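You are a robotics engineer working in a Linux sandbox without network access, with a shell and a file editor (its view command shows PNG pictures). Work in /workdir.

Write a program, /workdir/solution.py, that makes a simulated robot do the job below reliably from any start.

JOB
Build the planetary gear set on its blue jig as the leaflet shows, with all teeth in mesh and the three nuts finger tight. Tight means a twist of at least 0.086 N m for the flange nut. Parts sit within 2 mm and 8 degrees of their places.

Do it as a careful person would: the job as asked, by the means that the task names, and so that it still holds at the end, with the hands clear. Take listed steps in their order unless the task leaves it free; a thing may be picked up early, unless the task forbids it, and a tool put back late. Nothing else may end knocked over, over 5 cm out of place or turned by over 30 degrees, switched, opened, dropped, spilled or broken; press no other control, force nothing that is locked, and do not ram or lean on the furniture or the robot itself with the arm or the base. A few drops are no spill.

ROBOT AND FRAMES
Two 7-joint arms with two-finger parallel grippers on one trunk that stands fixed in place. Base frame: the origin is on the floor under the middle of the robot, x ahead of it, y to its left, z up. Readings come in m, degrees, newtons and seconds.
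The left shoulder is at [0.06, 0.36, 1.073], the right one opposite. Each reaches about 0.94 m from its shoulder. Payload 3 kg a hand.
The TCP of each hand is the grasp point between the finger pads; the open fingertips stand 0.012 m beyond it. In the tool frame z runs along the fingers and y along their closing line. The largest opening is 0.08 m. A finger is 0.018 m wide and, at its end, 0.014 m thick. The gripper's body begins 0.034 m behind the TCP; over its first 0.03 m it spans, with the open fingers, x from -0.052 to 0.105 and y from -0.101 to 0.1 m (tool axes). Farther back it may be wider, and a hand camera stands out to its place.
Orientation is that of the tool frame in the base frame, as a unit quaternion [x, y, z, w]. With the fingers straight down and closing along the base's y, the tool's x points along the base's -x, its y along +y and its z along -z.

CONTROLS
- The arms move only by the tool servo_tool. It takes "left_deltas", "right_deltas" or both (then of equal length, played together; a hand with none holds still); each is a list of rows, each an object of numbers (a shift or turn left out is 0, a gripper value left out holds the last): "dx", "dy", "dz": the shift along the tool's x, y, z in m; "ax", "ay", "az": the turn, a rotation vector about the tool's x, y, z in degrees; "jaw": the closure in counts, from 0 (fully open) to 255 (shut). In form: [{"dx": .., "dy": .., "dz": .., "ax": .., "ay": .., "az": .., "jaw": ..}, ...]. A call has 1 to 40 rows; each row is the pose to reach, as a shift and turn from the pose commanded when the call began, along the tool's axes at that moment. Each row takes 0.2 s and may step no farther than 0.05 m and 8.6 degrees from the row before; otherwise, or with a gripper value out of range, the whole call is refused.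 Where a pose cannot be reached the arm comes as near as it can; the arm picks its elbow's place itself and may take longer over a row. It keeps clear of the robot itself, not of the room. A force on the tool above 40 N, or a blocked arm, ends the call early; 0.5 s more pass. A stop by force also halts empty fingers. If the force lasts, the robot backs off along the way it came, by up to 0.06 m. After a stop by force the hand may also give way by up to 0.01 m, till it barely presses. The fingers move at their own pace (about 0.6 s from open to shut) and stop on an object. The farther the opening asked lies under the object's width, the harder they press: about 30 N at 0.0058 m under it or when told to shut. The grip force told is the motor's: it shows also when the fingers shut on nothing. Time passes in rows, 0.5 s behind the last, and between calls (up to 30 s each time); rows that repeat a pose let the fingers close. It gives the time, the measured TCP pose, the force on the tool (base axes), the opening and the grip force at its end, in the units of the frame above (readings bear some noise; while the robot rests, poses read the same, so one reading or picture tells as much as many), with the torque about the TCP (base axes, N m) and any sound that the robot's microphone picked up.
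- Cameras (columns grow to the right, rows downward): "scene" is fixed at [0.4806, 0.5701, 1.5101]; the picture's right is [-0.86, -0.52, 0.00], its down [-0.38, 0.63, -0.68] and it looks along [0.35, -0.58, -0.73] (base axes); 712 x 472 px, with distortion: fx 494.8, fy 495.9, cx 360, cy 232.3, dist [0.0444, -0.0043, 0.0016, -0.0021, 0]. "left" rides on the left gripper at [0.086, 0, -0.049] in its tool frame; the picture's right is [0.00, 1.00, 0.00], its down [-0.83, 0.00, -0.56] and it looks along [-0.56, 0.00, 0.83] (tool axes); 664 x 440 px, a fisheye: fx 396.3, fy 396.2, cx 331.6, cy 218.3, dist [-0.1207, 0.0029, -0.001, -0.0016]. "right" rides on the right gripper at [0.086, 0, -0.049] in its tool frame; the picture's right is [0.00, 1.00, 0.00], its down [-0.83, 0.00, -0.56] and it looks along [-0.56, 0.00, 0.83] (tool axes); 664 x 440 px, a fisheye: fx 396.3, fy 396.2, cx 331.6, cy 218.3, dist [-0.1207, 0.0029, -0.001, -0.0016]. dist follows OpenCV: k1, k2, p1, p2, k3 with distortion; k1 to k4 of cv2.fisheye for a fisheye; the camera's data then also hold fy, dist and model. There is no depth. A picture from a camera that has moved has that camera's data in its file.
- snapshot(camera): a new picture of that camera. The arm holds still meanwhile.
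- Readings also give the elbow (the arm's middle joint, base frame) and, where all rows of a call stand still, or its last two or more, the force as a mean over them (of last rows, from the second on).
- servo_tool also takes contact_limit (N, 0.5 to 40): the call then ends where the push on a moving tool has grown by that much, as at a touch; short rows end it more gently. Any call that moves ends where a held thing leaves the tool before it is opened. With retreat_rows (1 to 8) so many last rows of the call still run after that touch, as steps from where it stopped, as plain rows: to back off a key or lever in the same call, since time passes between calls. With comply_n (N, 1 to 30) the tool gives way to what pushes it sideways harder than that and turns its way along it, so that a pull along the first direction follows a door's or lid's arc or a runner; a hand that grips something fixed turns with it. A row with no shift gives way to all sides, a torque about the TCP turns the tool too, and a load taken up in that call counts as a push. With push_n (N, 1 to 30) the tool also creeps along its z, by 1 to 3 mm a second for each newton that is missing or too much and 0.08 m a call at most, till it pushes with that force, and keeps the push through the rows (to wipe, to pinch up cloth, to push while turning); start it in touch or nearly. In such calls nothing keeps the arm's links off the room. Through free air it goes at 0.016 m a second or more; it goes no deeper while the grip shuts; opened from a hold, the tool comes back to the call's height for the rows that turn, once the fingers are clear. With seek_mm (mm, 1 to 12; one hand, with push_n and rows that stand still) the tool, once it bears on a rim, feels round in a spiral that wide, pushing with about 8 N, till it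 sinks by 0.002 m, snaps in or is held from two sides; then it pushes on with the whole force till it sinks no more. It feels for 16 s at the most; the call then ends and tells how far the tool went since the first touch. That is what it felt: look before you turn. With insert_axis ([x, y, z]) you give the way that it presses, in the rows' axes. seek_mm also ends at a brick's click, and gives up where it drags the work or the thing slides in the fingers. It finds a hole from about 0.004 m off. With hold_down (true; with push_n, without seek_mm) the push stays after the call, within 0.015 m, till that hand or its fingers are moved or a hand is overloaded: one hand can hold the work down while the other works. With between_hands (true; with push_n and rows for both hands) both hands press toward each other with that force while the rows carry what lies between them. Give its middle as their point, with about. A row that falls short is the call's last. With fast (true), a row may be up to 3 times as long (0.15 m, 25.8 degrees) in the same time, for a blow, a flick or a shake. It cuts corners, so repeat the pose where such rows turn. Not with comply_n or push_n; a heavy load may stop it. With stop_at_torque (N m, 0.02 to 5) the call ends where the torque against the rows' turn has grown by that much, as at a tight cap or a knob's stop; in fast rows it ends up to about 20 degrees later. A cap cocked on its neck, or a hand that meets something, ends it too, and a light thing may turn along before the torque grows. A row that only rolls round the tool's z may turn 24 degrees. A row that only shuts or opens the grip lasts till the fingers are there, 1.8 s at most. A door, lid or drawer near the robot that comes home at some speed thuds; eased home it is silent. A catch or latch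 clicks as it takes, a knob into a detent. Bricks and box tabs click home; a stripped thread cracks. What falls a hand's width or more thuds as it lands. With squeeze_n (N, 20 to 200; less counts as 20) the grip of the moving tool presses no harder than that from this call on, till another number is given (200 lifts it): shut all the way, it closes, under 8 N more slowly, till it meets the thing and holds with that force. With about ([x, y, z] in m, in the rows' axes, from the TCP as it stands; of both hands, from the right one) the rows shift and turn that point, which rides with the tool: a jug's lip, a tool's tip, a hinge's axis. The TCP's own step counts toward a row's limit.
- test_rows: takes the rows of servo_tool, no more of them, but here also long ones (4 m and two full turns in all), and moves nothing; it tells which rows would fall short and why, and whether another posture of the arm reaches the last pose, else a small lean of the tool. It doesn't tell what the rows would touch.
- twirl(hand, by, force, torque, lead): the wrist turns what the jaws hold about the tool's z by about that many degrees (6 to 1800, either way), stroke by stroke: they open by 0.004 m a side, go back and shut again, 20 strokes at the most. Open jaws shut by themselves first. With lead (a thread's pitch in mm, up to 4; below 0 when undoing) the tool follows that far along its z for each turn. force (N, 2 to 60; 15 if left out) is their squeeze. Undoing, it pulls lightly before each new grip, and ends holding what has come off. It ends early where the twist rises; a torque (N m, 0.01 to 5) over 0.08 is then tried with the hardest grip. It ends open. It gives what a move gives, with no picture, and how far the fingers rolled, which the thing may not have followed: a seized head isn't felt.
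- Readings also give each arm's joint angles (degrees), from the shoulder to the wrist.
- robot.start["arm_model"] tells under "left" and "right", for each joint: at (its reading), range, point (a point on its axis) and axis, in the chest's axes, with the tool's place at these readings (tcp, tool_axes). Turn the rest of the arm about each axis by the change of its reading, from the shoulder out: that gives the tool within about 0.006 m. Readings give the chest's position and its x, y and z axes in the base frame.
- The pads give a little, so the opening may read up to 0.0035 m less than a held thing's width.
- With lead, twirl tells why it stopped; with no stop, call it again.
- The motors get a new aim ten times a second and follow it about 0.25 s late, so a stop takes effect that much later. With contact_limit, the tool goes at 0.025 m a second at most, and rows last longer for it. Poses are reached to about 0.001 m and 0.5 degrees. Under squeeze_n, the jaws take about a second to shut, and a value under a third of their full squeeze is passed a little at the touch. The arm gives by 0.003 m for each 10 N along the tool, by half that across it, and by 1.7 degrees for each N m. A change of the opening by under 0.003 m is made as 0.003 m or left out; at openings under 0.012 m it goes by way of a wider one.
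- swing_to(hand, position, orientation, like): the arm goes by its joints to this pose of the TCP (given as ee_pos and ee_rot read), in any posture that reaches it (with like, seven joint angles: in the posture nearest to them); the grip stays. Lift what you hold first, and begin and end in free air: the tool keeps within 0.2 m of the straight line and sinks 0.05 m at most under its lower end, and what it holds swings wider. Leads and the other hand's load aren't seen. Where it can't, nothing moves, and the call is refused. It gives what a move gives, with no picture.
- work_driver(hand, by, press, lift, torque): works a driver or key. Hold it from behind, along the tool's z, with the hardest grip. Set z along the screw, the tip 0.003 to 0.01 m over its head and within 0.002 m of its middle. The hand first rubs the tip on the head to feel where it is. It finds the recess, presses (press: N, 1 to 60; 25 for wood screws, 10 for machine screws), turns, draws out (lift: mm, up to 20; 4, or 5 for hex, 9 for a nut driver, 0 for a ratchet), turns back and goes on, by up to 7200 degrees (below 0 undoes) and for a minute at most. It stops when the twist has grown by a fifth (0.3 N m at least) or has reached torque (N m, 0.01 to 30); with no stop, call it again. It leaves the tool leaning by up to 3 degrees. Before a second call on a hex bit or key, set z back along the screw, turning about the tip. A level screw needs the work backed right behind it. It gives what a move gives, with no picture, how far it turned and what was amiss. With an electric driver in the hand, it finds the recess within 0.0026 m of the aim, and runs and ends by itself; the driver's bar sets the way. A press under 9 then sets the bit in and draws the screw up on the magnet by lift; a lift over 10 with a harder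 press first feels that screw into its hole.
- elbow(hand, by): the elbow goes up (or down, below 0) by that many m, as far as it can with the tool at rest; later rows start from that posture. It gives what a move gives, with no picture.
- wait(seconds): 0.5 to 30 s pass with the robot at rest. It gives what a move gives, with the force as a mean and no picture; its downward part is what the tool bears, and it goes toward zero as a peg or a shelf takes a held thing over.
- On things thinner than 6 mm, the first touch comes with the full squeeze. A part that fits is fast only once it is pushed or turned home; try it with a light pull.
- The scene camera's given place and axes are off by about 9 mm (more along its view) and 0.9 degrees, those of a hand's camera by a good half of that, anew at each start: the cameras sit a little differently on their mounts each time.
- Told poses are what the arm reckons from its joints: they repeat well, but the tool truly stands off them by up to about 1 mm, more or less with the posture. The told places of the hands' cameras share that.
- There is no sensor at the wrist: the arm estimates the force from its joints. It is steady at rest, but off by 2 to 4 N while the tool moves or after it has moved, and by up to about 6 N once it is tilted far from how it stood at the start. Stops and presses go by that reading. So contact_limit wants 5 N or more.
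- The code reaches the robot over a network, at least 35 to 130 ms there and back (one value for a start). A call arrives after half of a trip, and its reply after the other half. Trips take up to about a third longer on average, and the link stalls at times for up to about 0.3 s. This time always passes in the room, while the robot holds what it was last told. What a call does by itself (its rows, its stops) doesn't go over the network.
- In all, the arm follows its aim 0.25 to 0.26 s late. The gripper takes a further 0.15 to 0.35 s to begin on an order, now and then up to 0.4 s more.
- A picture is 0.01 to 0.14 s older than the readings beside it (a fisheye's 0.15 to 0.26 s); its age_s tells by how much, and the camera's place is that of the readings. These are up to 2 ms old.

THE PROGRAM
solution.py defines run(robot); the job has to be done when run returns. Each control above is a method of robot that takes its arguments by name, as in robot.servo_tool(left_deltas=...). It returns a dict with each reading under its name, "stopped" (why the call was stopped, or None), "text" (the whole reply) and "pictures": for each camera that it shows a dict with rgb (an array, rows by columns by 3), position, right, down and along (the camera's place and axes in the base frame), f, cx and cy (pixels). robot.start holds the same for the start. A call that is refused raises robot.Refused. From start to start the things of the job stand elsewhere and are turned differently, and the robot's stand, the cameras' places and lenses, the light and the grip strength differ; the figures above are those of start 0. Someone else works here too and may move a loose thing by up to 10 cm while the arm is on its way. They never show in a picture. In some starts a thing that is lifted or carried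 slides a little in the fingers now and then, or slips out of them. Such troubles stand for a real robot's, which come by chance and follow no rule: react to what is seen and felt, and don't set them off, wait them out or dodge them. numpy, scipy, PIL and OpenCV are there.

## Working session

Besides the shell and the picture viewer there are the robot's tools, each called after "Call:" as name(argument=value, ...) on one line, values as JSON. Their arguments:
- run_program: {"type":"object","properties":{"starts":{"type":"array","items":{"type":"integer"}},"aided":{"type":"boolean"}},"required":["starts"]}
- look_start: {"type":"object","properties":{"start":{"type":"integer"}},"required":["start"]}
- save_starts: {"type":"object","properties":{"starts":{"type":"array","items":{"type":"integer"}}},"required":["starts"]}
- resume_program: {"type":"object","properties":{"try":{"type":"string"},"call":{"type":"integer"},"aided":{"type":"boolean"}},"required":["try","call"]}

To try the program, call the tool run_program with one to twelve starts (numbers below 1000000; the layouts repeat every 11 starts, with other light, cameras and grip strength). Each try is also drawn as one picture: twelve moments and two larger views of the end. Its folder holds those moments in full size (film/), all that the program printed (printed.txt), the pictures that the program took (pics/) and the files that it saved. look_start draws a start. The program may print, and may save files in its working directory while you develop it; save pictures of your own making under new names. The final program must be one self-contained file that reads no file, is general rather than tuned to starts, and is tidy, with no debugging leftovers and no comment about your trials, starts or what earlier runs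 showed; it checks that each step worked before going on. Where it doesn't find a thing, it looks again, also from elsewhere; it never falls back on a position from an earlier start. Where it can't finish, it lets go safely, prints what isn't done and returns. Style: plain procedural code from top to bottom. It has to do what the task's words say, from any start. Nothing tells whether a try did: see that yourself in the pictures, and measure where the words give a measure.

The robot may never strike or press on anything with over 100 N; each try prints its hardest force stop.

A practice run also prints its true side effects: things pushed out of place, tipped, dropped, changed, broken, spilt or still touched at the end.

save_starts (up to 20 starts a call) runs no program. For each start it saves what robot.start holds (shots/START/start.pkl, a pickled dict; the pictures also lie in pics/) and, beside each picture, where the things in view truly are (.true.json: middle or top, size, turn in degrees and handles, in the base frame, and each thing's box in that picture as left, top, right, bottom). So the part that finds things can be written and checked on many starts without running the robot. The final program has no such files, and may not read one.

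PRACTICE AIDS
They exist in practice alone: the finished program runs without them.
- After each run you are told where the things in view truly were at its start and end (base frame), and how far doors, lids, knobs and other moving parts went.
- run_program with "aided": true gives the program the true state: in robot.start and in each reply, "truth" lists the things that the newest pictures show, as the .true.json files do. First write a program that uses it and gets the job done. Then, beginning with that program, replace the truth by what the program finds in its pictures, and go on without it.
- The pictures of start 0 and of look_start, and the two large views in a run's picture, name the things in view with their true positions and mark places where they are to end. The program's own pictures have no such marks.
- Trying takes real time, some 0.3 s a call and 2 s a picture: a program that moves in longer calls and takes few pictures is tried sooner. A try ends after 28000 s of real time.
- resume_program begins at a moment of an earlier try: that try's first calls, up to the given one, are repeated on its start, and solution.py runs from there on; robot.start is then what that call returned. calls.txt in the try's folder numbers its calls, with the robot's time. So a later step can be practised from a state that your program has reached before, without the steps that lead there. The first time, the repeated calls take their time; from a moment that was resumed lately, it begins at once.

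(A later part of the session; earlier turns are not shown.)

```bash
cd /workdir; cat src/80_steps.py
```

```text
# ---------------------------------------------------------------- picking and setting down

def refresh(part, views, half_size):
    """Find a part again in close pictures; it must still be about where it was."""
    kind, known = part.kind, part.pose
    tilt = 2 if lean(known) > 0.1 else 0.01
    pose = search(kind, [known], views, offset_grid(half_size, 0.6 * MM))[0][1]
    pose = fit(kind, pose, views, [3, 3, 0.7, tilt, tilt, 10 if PERIOD[kind] > 1 or lean(known) > 50 else 0.01],
               prior=known, axes=inverse(known) @ stance(part))[1]
    if likeness(kind, pose, views[-1:]) < 0.45:
        raise Setback(f"the {kind} is no longer where it was")
    part.pose = pose


def pick(plan):
    """Look at a part closely, grip it and lift it clear."""
    part, hand, kind = plan.part, plan.hand, plan.part.kind

    def approach(height):
        return stance(part) @ raised(plan.approach, height)

    world.failed.append(approach(0))
    lookout = shifted(approach(0), -0.09 * approach(0)[:3, 2])
    views = [look_from(hand, raised(lookout, travel_height() - lookout[2, 3]), plan.gap)]
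    refresh(part, views, 9 * MM)
    move(hand, approach(75 * MM))
    lower(hand, approach(30 * MM), step=5 * MM)
    pause(hand)
    refresh(part, views + [look(hand)], 2 * MM)

    target = approach(0)
    settle(hand, approach(24 * MM))
    lower(hand, approach(-3 * MM * lies_flat(part) - 1.2 * MM * (kind == "ring")))
    if tool(hand)[2, 3] - target[2, 3] > 3 * MM:
        raise Setback(f"something is in the way at the {kind}")
    set_gap(hand, 0)
    if not -3.5 * MM < finger_gap(hand) - WIDTH[kind] < 4.5 * MM:
        set_gap(hand, plan.gap)
        raise Setback(f"the fingers did not close on the {kind}")
    world.failed.pop()
    grip = nudged(plan.grip, difference(target, tool(hand)) * [1, 0, 1, 0, 1, 0])
    world.held = SimpleNamespace(part=part, hand=hand, grip=grip, gap=finger_gap(hand), origin=tool(hand))
    rise(hand)


def measure_sag():
    """See how the held ring has sagged and twisted in the fingers, and go by that."""
    held = world.held
    view = look(held.hand)
    view.blockers = []
    expected = view.tool @ inverse(held.grip)
    side = np.sign(inverse(held.grip)[1, 3])
    poses = [nudged(view.tool, (0, 0, 0, side * sag, pitch, yaw)) @ inverse(held.grip)
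             for sag in (1, 3, 6, 9, 12) for pitch in (-2, 0, 2) for yaw in range(-4, 5)]
    offsets = offset_grid(6 * MM, 0.6 * MM)[:, [0, 2, 1]] @ view.tool[:3, :3].T
    fits = [fit("ring", pose, [view], [1, 0.5, 1, 5, 2, 3], expected, held.grip)
            for _, pose in search("ring", poses, [view], offsets, keep=3)]
    pose = max(fits, key=lambda entry: entry[0])[1]
    if likeness("ring", pose, [view]) > 0.5:
        held.grip = inverse(pose) @ view.tool


def measure_twist():
    """See how the held plate has turned in the fingers, and go by that."""
    held = world.held
    view = look(held.hand)
    view.blockers = []
    expected = view.tool @ inverse(held.grip)
    poses = [expected @ frame(rotation=spin(angle)) for angle in range(-20, 21)]
    pose = search("plate", poses, [view], offset_grid(4 * MM, 0.5 * MM))[0][1]
    pose = fit("plate", pose, [view], [1, 0.5, 0.3, 1, 3, 5], expected, held.grip)[1]
    if likeness("plate", pose, [view]) > 0.5:
        held.grip = inverse(pose) @ view.tool


def let_go():
    """Open the fingers a little and draw them up off the part."""
    held, world.held = world.held, None
    set_gap(held.hand, WIDTH[held.part.kind] + 6 * MM)
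    move(held.hand, raised(tool(held.hand), 45 * MM), step=7 * MM, rest=2)


def free_spots(part):
    """Roomy places on the bare table or a board, within easy reach of both arms."""
    table = world.table
    taken = abs(table.local[..., :2]).max(-1) < 0.09
    for other in world.loose:
        if other is not part:
            taken |= norm((table.grid - other.pose[:3, 3])[..., :2]) < RADIUS[other.kind] + 10 * MM
    room = ndimage.distance_transform_edt(~taken) * MAP_CELL - RADIUS[part.kind]
    stretch = np.max([norm((table.grid - SHOULDER[hand])[..., :2]) for hand in HANDS], axis=0)
    spots = []
    for surface, height in ((table.bare, 0), (table.boards & (table.outlines < 0.6), BOARD_THICKNESS)):
        level = ndimage.distance_transform_edt(np.pad(surface & table.inside, 1))[1:-1, 1:-1] * MAP_CELL
        merit = np.minimum(room, 0.06) - 0.4 * np.maximum(stretch - 0.66, 0)
        merit[(level < RADIUS[part.kind] + 15 * MM) | (room < 5 * MM)] = -np.inf
        for _ in range(3):
            if np.isfinite(merit.max()):
                spot = table.grid.reshape(-1, 3)[merit.argmax()]
                spots.append((merit.max(), spot + UP * height))
                merit[norm(table.grid - spot) < 0.08] = -np.inf
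    return [spot for _, spot in sorted(spots, key=lambda entry: -entry[0])]


def set_down():
    """Put the held part on a free place, upright if the grip allows, or else back where it was."""
    part, hand, grip = world.held.part, world.held.hand, world.held.grip
    kind, points, spots = part.kind, obstacles(part), free_spots(part)
    choices = [[frame(spot, spin(angle)) for angle in range(0, 360, 15)] for spot in spots]
    if lean(part.pose) >= 50:
        as_found = inverse(stance(part)) @ world.held.origin @ inverse(grip)
        choices += [[frame(spot, spin(outward(hand, spot) + angle)) @ as_found for angle in (160, 180, 200)]
                    for spot in spots]
    for goals in choices:
        cost, index = easiest(hand, goals @ grip, WIDTH[kind] + 6 * MM, above(points, goals[0], kind), COST_LIMIT)
        if cost < COST_LIMIT:
            target = goals[index] @ grip
            break
    else:
        target = world.held.origin
    travel(hand, raised(target, 50 * MM))
    lower(hand, raised(target, -1.5 * MM), limit=6)
    part.pose = target @ inverse(grip)
    let_go()


# ---------------------------------------------------------------- building

# Heights of a part's underside on the jig, in mm: clear of all that it goes over, where it meets
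# its close fit, and where it comes to rest (a nut: on the start of its thread).
LEVELS = {"washer": (30, 13, -2), "bearing": (45, 19, 0), "planet": (45, 18, 0), "sun": (45, 18, 0),
          "ring": (66, 18, 0), "plate": (66, 37, 19), "nut": (48, 37, 33)}

# The likeness from which a part counts as seated.
SEATED = {"washer": 0.45, "bearing": 0.5, "planet": 0.55, "sun": 0.8, "ring": 0.65, "plate": 0.6, "nut": 0.55}

PITCH = 1.25 * MM
NUT_TRAVEL = 8.5 * MM
NUT_OPENING = 19.5 * MM
STROKE = 240


def seat_for(kind):
    """Where the next part of a kind belongs; gears are turned so that their teeth will mesh."""
    place = [PIN_CIRCLE * (ORDER.count(kind) == 3), 0, LEVELS[kind][2] * MM]
    for angle in [mesh_angle()] if kind == "ring" else (0, 120, 240):
        seat = world.jig @ frame(rotation=spin(angle)) @ frame(place)
        if all(norm((part.pose - seat)[:2, 3]) > 10 * MM for part in world.built if part.kind == kind):
            return seat


def fit_on_seat(kind, seat, view):
    """The likeness and pose of a part on its seat; all but the plate may be turned anyhow there."""
    angles = [0] if kind == "plate" else np.arange(0, PERIOD[kind], np.degrees(MM / RADIUS[kind]))
    poses = [seat @ frame(rotation=spin(angle)) for angle in angles]
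    pose = search(kind, poses, [view], offset_grid(1.2 * MM, 0.6 * MM))[0][1]
    pose = fit(kind, pose, [view], [1, 1, 1, 0.01, 0.01, 5])[1]
    return likeness(kind, pose, [view]), pose


def mesh_angle():
    """Look how the planets stand, and give the turn at which the ring's teeth meet their gaps."""
    hand = nearer_hand(world.jig[:3, 3])
    view = look_from(hand, viewpoint(hand, world.jig[:3, 3], 0.11))
    poses = [fit_on_seat("planet", part.pose, view)[1] for part in world.built if part.kind == "planet"]
    shares = heading((inverse(world.jig) @ poses)[:, :3, 0]) / PERIOD["planet"]
    return PERIOD["ring"] * (0.5 + np.angle(np.exp(2j * np.pi * shares).sum()) / (2 * np.pi))


def sink(hand, height):
    """Go straight down till the tool is at a height or touches; tell how much is missing."""
    lower(hand, raised(tool(hand), height - MM - tool(hand)[2, 3]), step=2 * MM)
    return tool(hand)[2, 3] - height


def line_up(goal):
    """Bring the held part to just over its close fit, and give the tool's height once it is seated."""
    held = world.held
    hand, kind = held.hand, held.part.kind
    clear, close, rest = np.array(LEVELS[kind]) * MM
    travel(hand, raised(goal, clear - rest + 10 * MM) @ held.grip)
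    if kind == "ring":
        measure_sag()
    elif kind == "plate":
        measure_twist()
    target = goal @ held.grip
    settle(hand, raised(target, clear - rest), tolerance=0.6 * MM)
    if not lower(hand, raised(target, close - rest + 3 * MM)):
        settle(hand, raised(target, close - rest + 3 * MM))
    return target[2, 3]


def insert(goal, release_height):
    """Lower the held part onto its seat; where it bears on a rim, feel round for the way in.

    Feeling round can turn the plate in the fingers, so that is lined up anew each time.
    """
    hand, kind = world.held.hand, world.held.part.kind
    _, close, rest = np.array(LEVELS[kind]) * MM
    slack = min(4 * MM, (close - rest) / 2)
    for index, width in enumerate((2, 2, 2) if kind == "plate" else (3, 4, 6)):
        if index == 0 or kind == "plate":
            seated = line_up(goal)
        if sink(hand, seated + release_height) < slack or kind in ("washer", "ring"):
            return
        servo(hand, [tool(hand)] * 2, push_n=8, seek_mm=width, insert_axis=(-tool(hand)[2, :3]).tolist())
        if tool(hand)[2, 3] - seated - release_height < slack:
            return
    if tool(hand)[2, 3] - seated > (close - rest) * 0.75:
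        raise Setback(f"the {kind} does not go in")


def confirm(kind, seat, hand):
    """The pose of a part on its seat, from a picture or, if that leaves doubt, from others."""
    for roll in (None, 0, 70):
        view = look(hand) if roll is None else look_from(hand, viewpoint(hand, seat[:3, 3], 0.1, roll))
        score, pose = fit_on_seat(kind, seat, view)
        if score > (0.65 if kind == "washer" and roll is not None else SEATED[kind]):
            return frame(seat[:3, 3], pose[:3, :3])
    raise Setback(f"the {kind} is not on its seat")


def free_washer(seat, hand):
    """A washer that has wedged askew at the top of the post drops home when it is pressed level."""
    if fit_on_seat("washer", seat, look(hand))[0] < SEATED["washer"]:
        hand = nearer_hand(seat[:3, 3])
        press_post(hand)
        rise(hand)


def note_built(kind, pose):
    world.built.append(SimpleNamespace(kind=kind, pose=pose, sunk=0.0, loose=kind == "nut"))


def build_in(kind):
    """Bring a part of this kind to its seat or, if no grip allows that, to a better place."""
    parts = sure_parts(kind)
    if not parts:
        raise Setback(f"no {kind} is in sight")
    seat = seat_for(kind)
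    angles = np.arange(0, 359, 15 if kind == "nut" else GRIP_STEP[kind])
    goals = [seat @ frame(rotation=spin(angle)) for angle in angles]
    plan = plan_carry(parts, goals) or min(map(plan_fetch, parts), key=lambda plan: plan.cost)
    if plan.cost > 3 * COST_LIMIT:
        raise Setback(f"the fingers can't get at the {kind}")
    pick(plan)
    if kind != "bearing" and lean(plan.part.pose) >= 50:
        return set_down()
    cost, goal, height = plan_release(kind, plan.hand, plan.grip, goals, above(obstacles(plan.part), seat, kind))
    if cost > COST_LIMIT:
        return set_down()
    insert(goal, height)
    let_go()
    if kind == "washer":
        free_washer(seat, plan.hand)
    note_built(kind, confirm(kind, seat, plan.hand))
    world.loose = [part for part in world.loose if part is not plan.part]


def over_nut(hand, point):
    """The tool pose that begins a stroke with the pads at a point, leaning no more than the reach demands."""
    pads = [frame(point, pointing_down(outward(hand, point), -tilt)) for tilt in np.arange(0, 20, 0.5)]
    poses = np.array([nudged(pose, [0, 0, -9.5, 0, 0, 45 * SIDE[hand] - STROKE / 2]) for pose in pads])
    return poses[np.argmax(spare_reach(hand, poses) > 0)]


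def pries_jaws(hand):
    """Roll on by 120 degrees at most with the jaws shut: a tight nut stays put, and its corners pry them apart.

    That takes the grip force times half the nut's width, well over the twist asked for.
    """
    gaps = [finger_gap(hand)]
    for _ in range(12):
        roll_tool(hand, 10)
        gaps.append(finger_gap(hand))
        if gaps[-1] - min(gaps) > 1.1 * MM:
            return True
    return False


def tighten(nut):
    """Run a nut down its stud stroke by stroke, until it is finger tight."""
    hand = nearer_hand(nut.pose[:3, 3])
    start = over_nut(hand, nut.pose[:3, 3] + UP * 6 * MM)
    travel(hand, raised(start, 30 * MM), NUT_OPENING)
    for _ in range(14):
        low = raised(start, -min(nut.sunk, NUT_TRAVEL))
        settle(hand, raised(low, 8 * MM), tolerance=0.5 * MM, tries=3)
        lower(hand, low)
        set_gap(hand, 0)
        if finger_gap(hand) < 10 * MM:
            set_gap(hand, NUT_OPENING)
            world.built = [part for part in world.built if part is not nut]
            raise Setback("a nut is missing from its stud")
        if nut.sunk < 0.85 * NUT_TRAVEL:
            roll_tool(hand, STROKE)
        elif pries_jaws(hand):
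            break
        else:
            roll_tool(hand, STROKE - 120)
        nut.sunk += PITCH * STROKE / 360
        set_gap(hand, NUT_OPENING)
        move(hand, raised(tool(hand), 7 * MM))
        roll_tool(hand, -STROKE)
    else:
        raise Setback("a nut does not come tight")
    set_gap(hand, NUT_OPENING)
    move(hand, raised(tool(hand), 45 * MM), step=10 * MM, rest=2)
    nut.pose = confirm("nut", raised(nut.pose, -NUT_TRAVEL), hand)
    nut.loose = False
```

```bash
cd /workdir; cat src/60_find.py src/65_survey.py
```

```text
# ---------------------------------------------------------------- finding the parts

def corner_map(view):
    """High where edges of several directions lie close together, as they do along a row of teeth."""
    field = edge_field(view)
    return cv2.GaussianBlur(norm(field), (0, 0), 5) - norm(cv2.GaussianBlur(field, (0, 0), 5))


def map_table(views):
    """Lay the views over a grid on the table: its colour, its edges and its corners."""
    grid = level_grid(world.jig @ frame([0, 0, TABLE]), 0.32, 0.56, MAP_CELL)
    tops, total, layer = grid + UP * 18 * MM, 1e-9, 0
    for view in views:
        corners, eye = corner_map(view), camera(view)[:3, 3]
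        low, high = project(view, grid), project(view, tops)
        area = cv2.erode(open_area(view), np.ones((15, 15)))
        weight = sample(area, low) * sample(area, high) * ~behind_jig(grid, eye) * unit(eye - grid)[..., 2] ** 10
        cues = np.dstack([corners, view.strength, warmth(view.colour) > 0.18]).astype(np.float32)
        layer = layer + weight[..., None] * np.dstack([sample(view.colour, low), sample(cues, high)])
        total = total + weight[..., None]
    red, green, blue, corners, outlines, bronze = np.moveaxis(layer / total, -1, 0)
    greenish = (green > red) & (2 * green - red - blue > 0.075 * (red + green + blue))
    patches, _ = ndimage.label(ndimage.binary_opening(greenish, iterations=2))
    bare = (patches > 0) & (np.bincount(patches.ravel())[patches] > 4000)
    hull = cv2.convexHull(np.argwhere(bare)[:, ::-1].astype(np.int32))
    inside = cv2.fillConvexPoly(np.zeros(bare.shape, np.uint8), hull, 1) > 0
    return SimpleNamespace(grid=grid, local=transform(inverse(world.jig), grid), bare=bare, inside=inside,
                           corners=corners, outlines=outlines, bronze=bronze)


def find_furnishing(table):
    """Mark the boards on the map, and the leaflet that leans away behind the jig."""
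    ahead, across = table.local[..., 0], table.local[..., 1]
    covered = ndimage.grey_opening(table.inside & ~table.bare, size=(45, 45))
    foot = ahead[covered & (ahead > 0.11) & (abs(across) < 0.05)].min(initial=0.32)
    row = covered & (abs(ahead - foot - 0.015) < MAP_CELL)
    patches, _ = ndimage.label(row)
    width = across[row & (patches == patches[abs(across) < MAP_CELL].max())]
    table.leaflet = (foot, width.min(initial=0), width.max(initial=0))
    table.inside &= (ahead < foot) | (across < table.leaflet[1]) | (across > table.leaflet[2])
    table.boards = covered & table.inside


def best_views(views, kind, point, count=3):
    """The views that show a place best: whole, from near by and from above."""
    rim = point + circle(RADIUS[kind], count=12)

    def merit(view):
        eye = camera(view)[:3, 3]
        seen = sample(open_area(view), project(view, rim)[None])[0] * ~behind_jig(rim, eye)
        return seen.mean() ** 2 * unit(eye - point)[2] ** 2 / norm(eye - point)

    merits = np.array([merit(view) for view in views])
    return [views[index] for index in np.argsort(-merits)[:count] if merits[index] >= 0.3 * merits.max()]


def middle_of(kind, pose):
    return transform(pose, UP * HEIGHT[kind] / 2)


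def phases(kind):
    return np.arange(0, PERIOD[kind], np.degrees(2.7 * MM / RADIUS[kind]))


def standing_poses(kind, spot):
    """A part upright on the table, on a board or on a peg."""
    return [frame(spot + UP * height * MM, spin(angle)) for height in (0, 9, 18) for angle in phases(kind)]


def lying_pose(kind, spot, angle):
    """A part on its side, with its axis along a heading."""
    return frame(spot + UP * RADIUS[kind], spin(angle) @ turn([0, 90, 0])) @ frame(-UP * HEIGHT[kind] / 2)


def lying_poses(kind, spot):
    return [lying_pose(kind, spot + UP * height * MM, angle)
            for height in (0, 9) for angle in range(0, 180 if kind == "bearing" else 360, 15)]


def propped_poses(kind, pose, floors, lifts):
    """A part with one side up on a board or on another part, so that its middle is lifted by some mm."""
    pivot, poses = min(HEIGHT[kind], 18 * MM), []
    for floor in floors:
        for lift in [lift * MM for lift in lifts if lift * MM < 0.55 * RADIUS[kind]]:
            top, angle = np.r_[pose[:2, 3], floor + lift + pivot], np.degrees(np.arcsin(lift / RADIUS[kind]))
            poses += [frame(top, turn(axis) @ pose[:3, :3]) @ frame(-UP * pivot) for axis in circle(angle, count=8)]
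    return poses


def steadied(kind, pose):
    """The pose made upright where it leans by no more than the pictures can tell."""
    if np.radians(lean(pose)) * RADIUS[kind] > 1.2 * MM:
        return pose
    return frame(middle_of(kind, pose) - UP * HEIGHT[kind] / 2, spin(heading(pose[:3, 0])))


def likeness(kind, pose, views):
    """About 1 where the pictures show this part at this pose."""
    usual = {"washer": 1.1, "bearing": 0.72, "planet": 0.65, "sun": 0.55,
             "ring": 0.65, "plate": 0.9, "hub": 0.9, "nut": 0.55}
    return agreement(kind, pose, views)[0] / usual[kind]


def bore_doubt(kind, pose, views):
    """Above 0 where a standing bearing or nut lacks a dark bore of its own width."""
    if kind not in ("bearing", "nut") or lean(pose) > 45:
        return 0
    radii = (5.1, 7.3) if kind == "bearing" else (2.9, 5.1, 7.5)
    rims = transform(pose, [circle(radius * MM, HEIGHT[kind]) for radius in radii])
    light = np.hstack([sample(view.colour, project(view, rims)).sum(-1) for view in views])
    inner, outer = light[0], light[1:].max(0)
    return 2.3 * max(0, 0.2 - np.mean((outer - inner) / (outer + inner + 1)))


def line_doubt(kind, pose, views):
    """Above 0 where a lying part matches as well to both sides, as it does along a straight edge."""
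    if lean(pose) < 45:
        return 0
    ways = spin(heading(pose[:3, 2])).T[:2] * (2 * RADIUS[kind] + 5 * MM)
    beside = max(min(likeness(kind, shifted(pose, side * way), views) for side in (-1, 1)) for way in ways)
    return max(0, beside - 0.15)


def is_bare_peg(kind, pose):
    """Whether a match is merely one of the pegs that the nuts and the washer stood on."""
    return any(norm((top - pose[:3, 3])[:2]) < 6 * MM and (kind != owner or pose[2, 3] < top[2] - 4 * MM)
               for owner, top in world.pegs)


def match(kind, spot, views, fallen=False):
    """The best match for a part near a spot, with its likeness as the score; a fallen part may lie anyhow."""
    views = best_views(views, kind, spot + UP * 15 * MM)
    found = search(kind, standing_poses(kind, spot), views, offset_grid(12 * MM, 1.2 * MM), keep=3)
    if RADIUS[kind] > 15 * MM:
        floors, lifts = ([0, 8, 16], [5.6, 9.3, 15, 20]) if fallen else ([0], [5.6])
        floors = spot[2] + np.array(floors) * MM
        propped = [other for _, pose in found for other in propped_poses(kind, pose, floors, lifts)]
        found += search(kind, propped, views, offset_grid(6 * MM, 1.2 * MM), keep=2 + 2 * fallen)
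    if kind == "bearing" or fallen and kind in ("planet", "sun", "nut"):
        found += search(kind, lying_poses(kind, spot), views, offset_grid(12 * MM, 1.2 * MM), keep=1 + fallen)
    return best_fit(kind, found, views)


def match_roughly(kind, pose, views):
    """The best match for a part whose place and lean are roughly known."""
    views = best_views(views, kind, middle_of(kind, pose))
    top = frame(UP * HEIGHT[kind])
    poses = [pose @ top @ frame(rotation=turn(axis) @ spin(angle)) @ inverse(top)
             for axis in np.vstack([np.zeros(3), circle(4, count=6)]) for angle in phases(kind)]
    return best_fit(kind, search(kind, poses, views, offset_grid(3.6 * MM, 1.2 * MM), keep=3), views)


def best_fit(kind, found, views):
    """The best of these search results, once each is pulled onto the pictures' edges."""
    poses = [fit(kind, pose, views, [3, 3, 3, 3, 3, 10], spans=(5, 3, 2, 2))[1] for _, pose in found]
    scores = [likeness(kind, pose, views) - bore_doubt(kind, pose, views) - line_doubt(kind, pose, views)
              - is_bare_peg(kind, pose) for pose in poses]
    return SimpleNamespace(kind=kind, pose=steadied(kind, poses[np.argmax(scores)]), score=max(scores))


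def best_first(matches):
    return sorted(matches, key=lambda part: -part.score)


def footprint(part, table):
    """The cells of the map that a part covers."""
    outline = cKDTree(transform(part.pose, edges(part.kind)[:, :3])[:, :2])
    near = outline.query(table.grid[..., :2], distance_upper_bound=0.01)[0] < 6 * MM
    return near if part.kind == "ring" else ndimage.binary_fill_holes(near)


def free_cells(parts, table):
    """The cells of the map that are within reach and that neither the jig nor these parts cover."""
    bolts = norm(abs(table.local[..., :2]) - 0.069) < 9 * MM
    stretch = np.min([norm((table.grid - SHOULDER[hand])[..., :2]) for hand in HANDS], axis=0)
    covered = np.any([bolts] + [footprint(part, table) for part in parts], axis=0)
    return table.inside & (norm(table.local[..., :2]) > 0.076) & (stretch < 0.97) & ~covered


def candidates(kind, count, views, table, free, fallen=False):
    """Matches for a part on the free cells, tried at the most promising spots till `count` are good."""
    small = table.outlines + 3 * table.corners
    cue, inner, outer = {"ring": (table.corners, 58, 68), "sun": (small if fallen else table.corners, 18, 29),
                         "planet": (small if fallen else table.corners, 10, 19), "washer": (table.bronze, 9, 19),
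                         "plate": (table.outlines, 10, 19), "bearing": (small, 0, 10), "nut": (small, 0, 9)}[kind]
    promise = ring_mean(cue * free, inner * MM, outer * MM, MAP_CELL)
    promise -= 0.4 * ring_mean(cue * free, RADIUS[kind] + 5 * MM, RADIUS[kind] + 13 * MM, MAP_CELL)
    matches = []
    for _ in range(10 if fallen else 25):
        spot = table.grid.reshape(-1, 3)[promise.argmax()]
        promise[norm(table.grid - spot) < 16 * MM] = -1
        part = match(kind, spot, views, fallen)
        middle = middle_of(kind, part.pose)
        twins = [other for other in matches if norm((middle_of(kind, other.pose) - middle)[:2]) < 12 * MM]
        on_free_cell = kind == "ring" or free.flat[norm((table.grid - middle)[..., :2]).argmin()]
        if on_free_cell and free[footprint(part, table)].mean() > 0.4:
            matches = [other for other in matches if all(other is not twin for twin in twins)]
            matches.append(best_first(twins + [part])[0])
        if sum(other.score > 0.85 for other in matches) >= count:
            break
    return best_first(matches)


def find_parts(kinds, views, table):
    """The loose parts of these kinds; the plainest go first and claim their room."""
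    parts = []
    for kind in ("ring", "sun", "planet", "washer", "plate", "bearing", "nut"):
        count = kinds.count(kind)
        if count:
            found = candidates(kind, count, views, table, free_cells(parts, table))
            parts += [part for part in found[:count] if part.score > 0.55]
    return parts


def find_ring(views, table):
    """Matches for the ring however it leans, where a circle of its size runs through the most corners."""
    cell = 2 * MAP_CELL
    points = np.stack([table.grid[::2, ::2] + UP * height for height in np.arange(10 * MM, 0.11, cell)], 2)
    rows, cue, total = points.reshape(len(points), -1, 3), 0, 1e-9
    for view in views:
        pixels = project(view, rows)
        weight = sample(open_area(view), pixels) * unit(camera(view)[:3, 3] - rows)[..., 2] ** 6
        cue, total = cue + weight * sample(np.minimum(corner_map(view), 0.3), pixels), total + weight
    cue = (cue / total).reshape(points.shape[:3]) * table.inside[::2, ::2, None]
    windows = np.lib.stride_tricks.sliding_window_view(np.pad(cue.astype(np.float32), 16), cue.shape)
    found = []
    for axis in np.vstack([circle(tilt, count=1 + tilt * 3 // 2) for tilt in range(0, 46, 4)]):
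        steps = np.round(circle(61 * MM, count=40) @ turn(axis).T / cell).astype(int) + 16
        votes = sum(windows[tuple(step)] for step in steps)
        top = frame(points.reshape(-1, 3)[votes.argmax()], world.jig[:3, :3] @ turn(axis))
        found.append(SimpleNamespace(score=votes.max(), pose=top @ frame(-UP * HEIGHT["ring"])))
    return best_first(match_roughly("ring", rough.pose, views) for rough in best_first(found)[:8])


def find_on_jig(kind, views):
    """Matches for a part that lies askew on the jig or leans against it."""
    spots = offset_grid(0.12, 24 * MM)
    spots = transform(world.jig, spots[norm(spots) < 0.07 + 0.8 * RADIUS[kind]])
    heights = {"plate": (-20, 0, 20), "nut": (0, 15)}.get(kind, [0])
    matches = best_first(match("hub" if kind == "plate" else kind, spot + UP * height * MM, views, fallen=True)
                         for spot in spots for height in heights)
    if kind == "plate":
        matches = [match_roughly(kind, hub.pose, views) for hub in matches[:8]]
    taken = [part.pose[:3, 3] for part in world.built if part.kind == kind]
    if RADIUS[kind] < 15 * MM:
        taken += list(transform(world.jig, np.vstack([circle(PIN_CIRCLE, count=3), np.zeros(3)])))
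    return best_first(part for part in matches
                      if all(norm((place - middle_of(kind, part.pose))[:2]) > 10 * MM for place in taken))

# ---------------------------------------------------------------- looking round

def look_from(hand, pose, gap=FULL_GAP):
    travel(hand, pose, gap)
    return look(hand)


def circle_jig(hand):
    """Pictures of the jig from several sides."""
    middle = world.jig[:3, 3]
    across = spin(outward(hand, middle))[:, 1]
    stations = ((0, 0.16, 0), (-70, 0.11, 0), (0, 0.13, -0.09), (0, 0.11, 0), (0, 0.13, 0.09),
                (70, 0.11, 0), (-150 * SIDE[hand], 0.11, 0))
    return [look_from(hand, viewpoint(hand, middle + aside * across, height, roll))
            for roll, height, aside in stations]


def press_post(hand):
    """Press lightly on the jig's middle post with the shut fingers."""
    over_post = transform(world.jig, UP * (POST_TOP + FINGERTIP + 18 * MM))
    travel(hand, frame(over_post, pointing_down(outward(hand, over_post))), gap=0)
    if not feel(hand, -UP * 36 * MM, step=2 * MM):
        raise Setback("the jig's post is not where the pictures show it")
    servo(hand, [tool(hand)] * 3, push_n=7, hold_down=True)


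def sight_jig():
    """Find the jig roughly, from where the three cameras are."""
    views = [look(name) for name in CAMERAS]
    world.jig = frame(spot_jig(views, (0.65, 0), 0.6, np.arange(0.6, 0.95, 0.01), 5 * MM))


def find_jig():
    """Find the jig, touch its post for the height, and set both hand cameras right on it."""
    if world.jig is not None:
        for hand in HANDS:
            park(hand)
    sight_jig()
    hand = nearer_hand(world.jig[:3, 3])
    views = circle_jig(hand)
    middle = spot_jig(views, world.jig[:3, 3], 0.16, world.jig[2, 3] + np.arange(-0.03, 0.03, 2 * MM), 2 * MM)
    world.jig = frame(middle, spin(wrap(pin_heading(views, middle), 120)))
    calibrate(views, 5 * MM)
    press_post(hand)
    world.jig[2, 3] = tool(hand)[2, 3] - FINGERTIP - POST_TOP
    calibrate(views + circle_jig(other_hand(hand)), 0.1 * MM)
    world.calibrated = True


def survey():
    """Look over the whole table for the parts that are not built in yet, each time from other sides."""
    views = []
    roll = (0, 25, -25)[world.surveys % 3]
    world.surveys += 1
    for hand in sorted(HANDS, key=lambda hand: norm(tool(hand)[:3, 3] - world.jig[:3, 3])):
        for row, across in enumerate((0.07, 0.22, 0.37)):
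            for ahead in (-0.15, 0, 0.14)[::(-1) ** row]:
                target = transform(world.jig, [ahead, across * SIDE[hand], TABLE])
                views.append(look_from(hand, viewpoint(hand, target, 0.16, roll, slant=28)))
    world.table = map_table(views)
    find_furnishing(world.table)
    wanted = ORDER[len(world.built):]
    world.loose = find_parts(wanted, views, world.table)
    world.pegs += [(part.kind, part.pose[:3, 3]) for part in world.loose if part.kind in ("washer", "nut")
                   and part.pose[2, 3] > world.jig[2, 3] + TABLE + 15 * MM]
    if len(sure_parts(wanted[0])) < wanted.count(wanted[0]):
        hunt(wanted[0], views)
    world.stale = False


def sure_parts(kind):
    return [part for part in world.loose if part.kind == kind and part.score >= SURE]


def look_closely(point):
    hand = nearer_hand(point)
    return [look_from(hand, viewpoint(hand, point, travel_height() - point[2], roll, slant=25))
            for roll in (-70, 0, 70)]


def hunt(kind, views):
    """Look closely for a missing part: where the survey hints at it, on its seat and on the jig."""
    world.loose = [part for part in world.loose if part.kind != kind] + sure_parts(kind)
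    free = free_cells([part for part in world.loose if part.score >= SURE], world.table)
    if kind == "ring":
        hints = find_ring(views, world.table)[:1]
    else:
        hints = candidates(kind, 1, views, world.table, free, fallen=True)[:3]
    found = []
    for hint in hints:
        if hint.score > 0.3 and all(part.score < 0.85 for part in found):
            middle = middle_of(kind, hint.pose)
            views = look_closely(middle)
            found += [match_roughly(kind, hint.pose, views),
                      match(kind, np.r_[middle[:2], world.jig[2, 3] + TABLE], views, fallen=True)]
    if all(part.score < 0.85 or norm((part.pose - world.jig)[:2, 3]) < 0.01 for part in found):
        seat = seat_for(kind)
        views = look_closely(world.jig[:3, 3])
        scores, poses = zip(*[fit_on_seat(kind, seat, view) for view in views])
        if np.mean(scores) > 0.65:
            return note_built(kind, frame(seat[:3, 3], poses[np.argmax(scores)][:3, :3]))
        found += find_ring(views, world.table) if kind == "ring" else find_on_jig(kind, views)
    for part in best_first(found)[:1]:
        if part.score > 0.55:
            part.score = SURE
            world.loose.append(part)
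```

```bash
cd /workdir; cat src/40_models.py src/50_match.py; cat dev/stress.py dev/drops.py dev/hook.py dev/watch.py dev/notight.py; ls runs | tail -30
```

```text
# ---------------------------------------------------------------- shapes (in mm)

def disc(radius, middle=(0, 0), corners=64):
    return circle(radius, 0, corners, middle)[:, :2]


def repeated(outline, times):
    """A closed outline made of one piece that is repeated round the axis."""
    return np.vstack([np.asarray(outline) @ spin(360 * k / times)[:2, :2].T for k in range(times)])


def toothed(teeth, flank):
    """A gear's outline from (radius, half width) pairs that run from a tooth's foot to its tip."""
    return repeated([(x, -y) for x, y in flank] + list(flank[::-1]), teeth)


def layers(kind):
    """A thing as a stack of (outline, holes, bottom, top)."""
    pins = disc(PIN_CIRCLE / MM, corners=3)
    arm = [(11, -19)] + [pins[0] + spin(angle)[:2, 0] * 10 for angle in np.linspace(-75, 75, 11)]
    return {
        "washer": [(disc(18.5), [disc(8.2)], 0, 2)],
        "bearing": [(disc(8.6), [disc(6.2)], 0, 18)],
        "planet": [(toothed(15, [(14.4, 1.2), (17, 0.9), (18.6, 0.3)]), [disc(9.2)], 0, 18)],
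        "sun": [(toothed(24, [(24.5, 1.3), (27, 1.0), (28.9, 0.3)]), [], 0, 18),
                (disc(12), [], 18, 35.5), (disc(10.5), [], 35.5, 58)],
        "ring": [(disc(68.7), [toothed(54, [(63.6, 1.9), (58.7, 0.4)])], 0, 18)],
        "plate": [(repeated(arm, 3), [disc(12.5)] + [disc(4.4, pin) for pin in pins], 0, 5),
                  (disc(17), [disc(12.5)], 5, 17)],
        "hub": [(disc(17), [disc(12.5)], 5, 17)],
        "nut": [(disc(8.5), [], 0, 1.5), (disc(7.4, corners=6), [], 1.5, 8.5), (disc(6.1), [disc(4)], 8.5, 11)],
    }[kind]


def along_outline(outline, height, spacing):
    """Evenly spaced points on a closed outline, each with its direction, as rows of six."""
    closed = np.vstack([outline, outline[:1]])
    sides = np.diff(closed, axis=0)
    run_length = np.r_[0, np.cumsum(norm(sides))]
    stations = np.arange(spacing / 2, run_length[-1], spacing)
    side = np.searchsorted(run_length, stations) - 1
    direction = unit(sides[side])
    points = closed[side] + direction * (stations - run_length[side])[:, None]
    return np.c_[points * MM, np.full(len(side), height * MM), direction, np.zeros(len(side))]


@lru_cache(None)
def edges(kind):
    """The sharp edges of a thing."""
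    if kind == "jig":
        washers = [along_outline(disc(12, pin), 0, 1.5) for pin in disc(PIN_CIRCLE / MM, corners=3)]
        return np.vstack(washers + [along_outline(disc(60.75), 0, 3)])
    spacing = {"ring": 2.3, "plate": 2.0, "hub": 2.0, "sun": 1.7}.get(kind, 1.2)
    return np.vstack([along_outline(line, height, spacing)
                      for outline, holes, bottom, top in layers(kind)
                      for line in [outline] + holes for height in (bottom, top)
                      if height == top or line is outline and len(line) <= 64])


@lru_cache(None)
def solid(kind):
    """A thing as half-millimetre cells [z, y, x], with its axis in the middle."""
    cells = np.zeros((120, 301, 301), bool)
    for outline, holes, bottom, top in layers(kind):
        section = np.zeros(cells.shape[1:], np.uint8)
        cv2.fillPoly(section, [np.round(line * 2 + 150).astype(np.int32) for line in [outline] + holes], 1)
        cells[int(2 * bottom) + 1:int(2 * top)] |= cv2.erode(section, np.ones((3, 3))) > 0
    return cells


def hand_boxes(gap):
    """The hand as boxes (low corner, high corner) in the tool's frame, the fingers first."""
    half = gap / 2 / MM
    finger = np.array([[(-9, half, -9), (9, half + 14, FINGERTIP / MM)],
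                       [(-10, half + 2, -20), (10, half + 20, -9)],
                       [(-11, half + 2, -36), (11, half + 27, -20)]])
    body = [[(-20, -101, -44), (20, 101, -34)], [(-25, -102, -66), (25, 102, -44)],
            [(-32, -104, -110), (32, 104, -66)],
            [(-52, -22, -90), (-28, 22, -37)], [(73, -15, -85), (107, 15, -44)],
            [(-55, -55, -260), (55, 55, -110)]]
    return np.concatenate([finger, np.sort(finger * [1, -1, 1], axis=1), body]) * MM


# ---------------------------------------------------------------- matching shapes to pictures

def open_area(view):
    """1 where a hand camera sees past the fingers and the dark corners of its lens."""
    if not hasattr(view, "open"):
        area = np.zeros(view.colour.shape[:2], np.uint8)
        cv2.circle(area, (int(view.lens["cx"]), int(view.lens["cy"])), int(0.52 * area.shape[1]), 1, -1)
        area[:3], area[-3:], area[:, :3], area[:, -3:] = 0, 0, 0, 0
        for box in hand_boxes(view.gap)[:6]:
            corners = np.stack(np.meshgrid(*box.T), -1).reshape(-1, 3)
            pixels = project(view, transform(view.tool, corners))
            cv2.fillConvexPoly(area, cv2.convexHull(np.round(pixels).astype(np.int32)), 0)
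        view.open = area
    return view.open


def edge_field(view):
    """The direction of the edge at each pixel as a doubled angle, fading out where there is only grain."""
    if not hasattr(view, "field"):
        down, right = np.gradient(view.colour, axis=(0, 1))
        energy = (right ** 2 + down ** 2).sum(-1)
        doubled = np.dstack([(right ** 2 - down ** 2).sum(-1), 2 * (right * down).sum(-1)])
        view.strength = energy / (energy + 6 * np.median(energy))
        level = 0.5 * (energy + cv2.GaussianBlur(energy, (0, 0), 2.5)) + 6 * np.median(energy)
        view.field = doubled / level[..., None]
    return view.field


def behind_jig(points, eye):
    """Which points the jig's drum hides from an eye."""
    back = inverse(world.jig)
    points, eye = transform(back, points), transform(back, eye)
    crossing = points + (eye - points) * (-points[..., 2] / (eye[2] - points[..., 2]))[..., None]
    return (points[..., 2] < -8 * MM) & (np.minimum(norm(crossing[..., :2]), norm(points[..., :2])) < 0.073)


def flanks(kind, eye):
    """Lines along a round part: its two outlines and, seen from the side, its needles, splines or teeth."""
    steepness = abs(unit(eye)[2])
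    if steepness >= {"bearing": 0.94, "sun": 0.94, "planet": 0.5}.get(kind, 0):
        return np.zeros((0, 6))
    radius, bottom, top = {"bearing": (8.7, 2, 17), "sun": (10.5, 37, 57), "planet": (18.4, 1.5, 17)}[kind]
    angles = np.array([-87, 87] + [-40, -20, 0, 20, 40] * int(steepness < 0.5))
    angles, heights = np.meshgrid(np.radians(heading(eye) + angles), np.arange(bottom, top, 1.2))
    points = np.c_[radius * np.cos(angles.ravel()), radius * np.sin(angles.ravel()), heights.ravel()]
    return np.c_[points * MM, np.tile(UP, (len(points), 1))]


def hidden_by(kind, pose, points, eye):
    """Which points a part hides from an eye."""
    back = inverse(pose)
    points, eye = transform(back, points), transform(back, eye)
    rays = points[:, None] / MM + unit(eye - points)[:, None] * np.r_[1, 1.5, 2, 3, 4, 6:64:4][:, None]
    x, y, z = np.clip(np.round(rays * 2 + [150, 150, 0]), 0, [300, 300, 119]).astype(int).T
    return solid(kind)[z, y, x].any(0)


def visible_edges(kind, pose, view):
    """The edges of a thing at this pose that a view can show; faces seen edge-on count for little."""
    eye = camera(view)[:3, 3]
    local_eye = transform(inverse(pose), eye)
    edge_on = abs(unit(local_eye - UP * 10 * MM)[2]) < 0.35 and kind not in ("bearing", "nut")
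    lines = np.vstack([edges(kind)[::5 if edge_on else 1], flanks(kind, local_eye)])
    points = transform(pose, lines[:, :3])
    seen = sample(open_area(view), project(view, points)[None])[0] > 0
    if kind in RADIUS:
        seen &= ~hidden_by(kind, pose, points, eye) & ~behind_jig(points, eye)
    for other, where in view.blockers:
        if other != kind and norm(where[:3, 3] - pose[:3, 3]) < 0.1:
            seen &= ~hidden_by(other, where, points, eye)
    return lines[seen]


def edge_pixels(view, pose, lines):
    """Where edges lie in a picture, and their normals there."""
    pixels = project(view, transform(pose, lines[:, :3]))
    tangent = unit(project(view, transform(pose, lines[:, :3] + 0.1 * MM * lines[:, 3:])) - pixels)
    return pixels, tangent[:, ::-1] * [1, -1]


def agreement(kind, pose, views, offsets=np.zeros((1, 3))):
    """How well the pictures' edges run along those of a thing (0 to about 1), for each shift of its pose."""
    total, count = np.zeros(len(offsets)), 0
    for view in views:
        lines = visible_edges(kind, pose, view)
        if len(lines):
            pixels, normal = edge_pixels(view, pose, lines)
            moved = project(view, transform(pose, lines[:, :3]) + MM * np.eye(3)[:, None])
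            places = pixels + np.tensordot(offsets / MM, moved - pixels, 1)
            doubled = np.c_[normal[:, 0] ** 2 - normal[:, 1] ** 2, 2 * normal[:, 0] * normal[:, 1]]
            total += sample(edge_field(view), places).reshape(len(offsets), -1) @ doubled.ravel()
            count += len(lines)
    return total / max(count, min(0.7 * len(edges(kind)), 120))


def offset_grid(half_size, step):
    return level_grid(np.eye(4), half_size, half_size, step).reshape(-1, 3)


def search(kind, poses, views, offsets, keep=1):
    """The best few of these poses, each at its best shift."""
    found = []
    for pose in poses:
        scores = agreement(kind, pose, views, offsets)
        found.append((scores.max(), shifted(pose, offsets[scores.argmax()])))
    return sorted(found, key=lambda entry: -entry[0])[:keep]


def nearest_edges(view, pixels, normal, span, by_hue):
    """How far along each normal the picture's edge lies, and how clear it is."""
    steps = np.arange(-span - 0.5, span + 0.51, 0.25)
    places = pixels[:, None] + steps[:, None] * normal[:, None]
    colour = cv2.remap(view.colour, places.astype(np.float32), None, cv2.INTER_CUBIC)
    change = colour[:, 4:] - colour[:, :-4]
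    slope = abs(change[..., 0] - change[..., 2]) if by_hue else norm(change)
    doubled = np.c_[normal[:, 0] ** 2 - normal[:, 1] ** 2, 2 * normal[:, 0] * normal[:, 1]]
    aligned = np.clip((sample(edge_field(view), places[:, 2:-2]) * doubled[:, None]).sum(-1), 0, 1)
    peaks = slope >= ndimage.maximum_filter1d(slope, 7, axis=1)
    peaks[:, [0, -1]] = False
    merit = peaks * np.sqrt(slope) * aligned * (1 - 0.5 * (steps[2:-2] / span) ** 2)
    rows, best = np.arange(len(pixels)), merit.argmax(1)
    return steps[2:-2][best], (aligned * peaks)[rows, best]


def fit(kind, pose, views, spread, prior=None, axes=np.eye(4), spans=(4, 3, 2, 2)):
    """Pull a pose onto the pictures' edges.

    `spread` says how far it is expected to lie from `prior`, in mm and degrees along `axes`,
    a frame that rides on the thing.
    """
    def stepped(step):
        return nudged(pose @ axes, step) @ inverse(axes)

    prior = pose if prior is None else prior
    for span in spans:
        rows, errors, weights = [np.zeros((0, 6))], [[]], [[]]
        for view in views:
            lines = visible_edges(kind, pose, view)
            if len(lines):
                pixels, normal = edge_pixels(view, pose, lines)
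                error, weight = nearest_edges(view, pixels, normal, span, kind in ("jig", "washer"))
                moved = [project(view, transform(stepped(step), lines[:, :3])) for step in 0.1 * np.eye(6)]
                rows.append(((moved - pixels) * normal).sum(-1).T / 0.1)
                errors.append(error)
                weights.append(weight)
        rows, errors, weights = np.vstack(rows), np.concatenate(errors), np.concatenate(weights)
        pull = difference(pose @ axes, prior @ axes)
        stiffness = 2.0 / np.square(spread)
        step = np.zeros(6)
        for scale in (span, span / 2, span / 3, span / 3):
            trust = weights / (1 + ((errors - rows @ step) / scale) ** 2) ** 2
            step = np.linalg.solve(rows.T @ (rows * trust[:, None]) + np.diag(stiffness),
                                   rows.T @ (trust * errors) + stiffness * pull)
        pose = stepped(step)
    return agreement(kind, pose, views)[0], pose


# emulate slips: let a part fall somewhere on its way to the seat
_stress = SimpleNamespace(rng=None, done=set())
_insert = insert
def insert(goal, height):
    if _stress.rng is None: _stress.rng = np.random.default_rng(int(abs(world.robot.start['left_ee_pos'][0]) * 1e4) + SEED)
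    h, n = world.held, len(world.built)
    chance = {'washer': .6, 'bearing': .4, 'planet': .4, 'sun': .7, 'ring': .8, 'plate': .8, 'nut': .4}[h.part.kind]
    if n not in _stress.done:
        _stress.done.add(n)
        if _stress.rng.random() < chance:
            end = goal @ h.grip; end = raised(end, travel_height() - end[2, 3])
            path = straight_path(h.hand, end, 0.04); t = _stress.rng.uniform(-.15, 1); k = max(0, int(t * len(path)))
            park(other_hand(h.hand)); move(h.hand, path[k])
            log('DROP', h.part.kind, tool(h.hand)[:2, 3] * 1000, 't %.2f' % t, 'r %.0f' % (1000 * norm((tool(h.hand) - world.jig)[:2, 3])))
            set_gap(h.hand, h.gap + 8 * MM); set_gap(h.hand, 0)
    _insert(goal, height)
SEED = 0
# one line per emulated drop: what followed
import sys,re
for d in sys.argv[1:]:
    print('==',d[5:]); cur=None; out=[]
    for l in open(d+'/log.txt'):
        l=re.sub(' +',' ',l.strip()); w=l.split(' ')
        if len(w)<2: continue
        if w[1]=='DROP': cur=[w[0].split('|')[0],w[2],'r'+w[-1]]; out.append(cur)
        elif w[1]=='END' or 'Error' in l: out.append([l[:100]])
        elif cur is not None:
            if w[1]=='PICK' and w[2]!=cur[1]: cur=None
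            elif w[1]=='PICK': cur.append('P'+w[-1])
            elif w[1]=='hunt': cur.append('h' if '[]' in l else 'H')
            elif w[1]=='SETDOWN': cur.append('D')
            elif w[1]=='in': cur.append('IN')
            elif w[1]=='!!' and 'slipped' not in l and 'in sight' not in l and 'Setback' in l: cur.append('!'+('moved' if 'longer' in l else 'way' if 'way' in l else 'close' if 'close' in l else 'seat' if 'seat' in l else 'cant' if "can't" in l else l[-30:]))
    for o in out: print(' '.join(o)[:170])


# ---- development hooks
import pickle as _pk, time as _tm, os as _os, traceback as _tb
_dev = SimpleNamespace(f=None, t0=_tm.time(), views=[], calls=0, verbose=False)
np.set_printoptions(suppress=True, precision=1, linewidth=200)
def log(*a):
    if _dev.f is None: _dev.f = open('log.txt', 'w', buffering=1)
    print('%d|%.0f' % (_dev.calls, world.readings.get('clock', 0)), *['%.2f' % x if isinstance(x, (float, np.floating)) else x for x in a], file=_dev.f)
_look = look
def look(name):
    v = _look(name); v.index = len(_dev.views); v.truth = world.readings.get('truth')
    h = getattr(world, 'held', None)
    _dev.views.append(dict(name=name, tool=v.tool, gap=v.gap, truth=v.truth, mount=dict(world.mount), jig=getattr(world, 'jig', None), clock=world.readings.get('clock'), call=_dev.calls,
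        held=h and (h.part.kind, h.grip.copy()), built=[(p.kind, p.pose) for p in getattr(world, 'built', [])]))
    _pk.dump(_dev.views, open('views.pkl', 'wb'))
    return v
_call = call
def call(control, **a):
    _dev.calls += 1
    r = _call(control, **a)
    if control != 'snapshot':
        h = a.get('hand') or ('left' if 'left_deltas' in a else 'right')
        with open('trace.txt', 'a') as f:
            print(_dev.calls, '%.1f' % r.get('clock', 0), control[:5], h[0], len(a.get(h + '_deltas', [])), {k: v for k, v in a.items() if 'deltas' not in k and k not in ('hand', 'insert_axis', 'about')} or '', tool(h)[:3, 3] * 1000, 'F', np.array(world.readings[h + '_ft_force']), 'M %.2f' % world.readings[h + '_moment'][2], 'gap %.1f' % (finger_gap(h) * 1000), (r.get('stopped') or '')[:110], *[(k, v) for k, v in r.items() if 'touch' in k or 'rolled' in k], file=f)
    return r
def checkpoint(name):
    d = {k: v for k, v in vars(world).items() if k != 'robot'}
    _pk.dump((_dev.calls, d), open(f'cp_{name}.pkl', 'wb')); log('CP', name)
def restore(robot, path):
    _dev.calls, d = _pk.load(open(path, 'rb')); vars(world).update(d); world.robot = robot; world.stuck = set(); world.readings.update(robot.start)
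_KIND = {'bronze thrust washer': 'washer', 'needle bearing': 'bearing', 'planet gear': 'planet', 'sun gear': 'sun', 'ring gear': 'ring', 'three-armed plate': 'plate', 'flange nut': 'nut'}
def truth_near(kind, point):
    ts = [t for t in world.readings.get('truth') or [] if _KIND.get(t['name']) == kind]
    if not ts: return ''
    t = min(ts, key=lambda t: norm(np.array(t['centre']) - point))
    return 'true%s y%s t%s' % ((np.array(t['centre']) - point) * 1000, t['yaw'], t['tilt'])
def dpose(a, b):
    d = inverse(a) @ b
    return np.r_[d[:3, 3] * 1000, turn_vector(d[:3, :3])]
def gtilt(g): return round(np.degrees(np.arctan2(g[2, 0], -g[2, 2])))
# ---- logging wrappers round the real program
def _wrap(name, before=None, after=None):
    f = globals()[name]
    def g(*a, **k):
        s = before(*a, **k) if before else None
        r = f(*a, **k)
        if after: after(r, s, *a, **k)
        return r
    globals()[name] = g
def _held_truth():
    h = world.held
    return truth_near(h.part.kind, middle_of(h.part.kind, tool(h.hand) @ inverse(h.grip))) if h else ''
def print(*a, file=None, **k):
    import builtins
    builtins.print(*a, file=file, **k)
    if file is None: log('!!', *a)
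_dev.step = 0
def _cp():
    _dev.step += 1
    d = {k: v for k, v in vars(world).items() if k != 'robot'}
    _pk.dump((_dev.calls, d), open(f'cp_{_dev.calls}.pkl', 'wb'))
_wrap('next_step', _cp)
_wrap('hunt', None, lambda r, s, k, v: log('hunt', k, [(p.pose[:3, 3] * 1000, round(lean(p.pose))) for p in world.loose if p.score == SURE]))
_wrap('find_jig', None, lambda r, s: log('jig', world.jig[:3, 3] * 1000, heading(world.jig[:3, 0])))
_wrap('survey', None, lambda r, s, *a: log('survey', len(world.loose), 'of', 13 - len(world.built), 'min %.2f' % min([p.score for p in world.loose] + [9])))
_wrap('pick', lambda plan: (log('PICK', plan.part.kind, plan.hand, 'tilt', gtilt(plan.grip), 'cost', plan.cost, 'gap %.0f' % (plan.gap * 1000), 'at', plan.part.pose[:3, 3] * 1000, 'lean %.0f' % lean(plan.part.pose)), plan.part.pose)[1],
      lambda r, s, plan: log('  got', (plan.part.pose - s)[:3, 3] * 1000, 'gap', finger_gap(plan.hand) * 1000, 'N', world.readings[plan.hand + '_grasp_force']))
_wrap('measure_sag', lambda: world.held.grip, lambda r, s: log('  inhand', *([r[0], dpose(r[1], s)] if r else []), 'used', dpose(world.held.grip, s), _held_truth()))
_wrap('measure_twist', lambda: world.held.grip, lambda r, s: log('  twist', dpose(inverse(s), inverse(world.held.grip)), _held_truth()))
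_wrap('insert', None, lambda r, s, goal, h: log('  in', (tool(world.held.hand) - raised(goal, h) @ world.held.grip)[:3, 3] * 1000, 'up %.0f' % (h * 1000)))
_wrap('fit_on_seat', None, lambda r, s, kind, seat, view: log('  seat', kind, r[0], dpose(seat, r[1])[[0, 1, 2, 5]], truth_near(kind, middle_of(kind, seat))))
_wrap('set_down', lambda: world.held.part, lambda r, s: log('  SETDOWN', s.pose[:3, 3] * 1000, 'lean %.0f' % lean(s.pose)))
_wrap('tighten', lambda n: log('TIGHTEN'), lambda r, s, n: log('  tight', n.sunk * 1000))
_wrap('press_post', lambda h: world.calibrated and log('PRESS'))
def _after_call(r, s, control, **a):
    if control == 'twirl': log('  twirl', (tool(a['hand'])[:3, 3] - world.jig[:3, 3]) * 1000, 'lean %.1f' % (180 - lean(tool(a['hand']))), r.get('fingers rolled'), r.get('strokes'), r['stopped'], r.get('sound') or '')
    elif control == 'swing_to': log('UNWOUND', a['hand'], np.array(world.readings[a['hand'] + '_joint angles']).round()[:3])
    elif 'seek_mm' in a: log('  seek', (r['stopped'] or '')[30:75])
_wrap('call', None, _after_call)
_run = run
def run(robot):
    try:
        if robot.start.get('clock', 0) > 1:
            _first = [True]; _ns = next_step
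            def _resumed():
                if _first.pop() if _first else False: restore(robot, min(open('/workdir/tmp/resume.txt').read().split(), key=lambda p: abs(_pk.load(open(p, 'rb'))[1]['readings']['clock'] - robot.start['clock']))); [vars(p).setdefault('loose', p.kind == 'nut') for p in world.built]
                _ns()
            globals()['next_step'] = _resumed
        _run(robot); log('END built', len(world.built), 'left', len(steps_left()), 'real %.0f' % (_tm.time() - _dev.t0))
    except Exception: log(_tb.format_exc())
def tighten(nut): nut.loose = False
028_start54
030_start1013
030_start55
030_start56
030_start57
030_start58
030_start59
030_start60
030_start61
030_start62
030_start63
030_start64
030_start65
031_start1013
031_start25
031_start28
031_start29
031_start33
031_start35
031_start40
031_start65
032_start29
033_start66
033_start67
033_start68
033_start69
033_start70
033_start71
033_start72
033_start73
```

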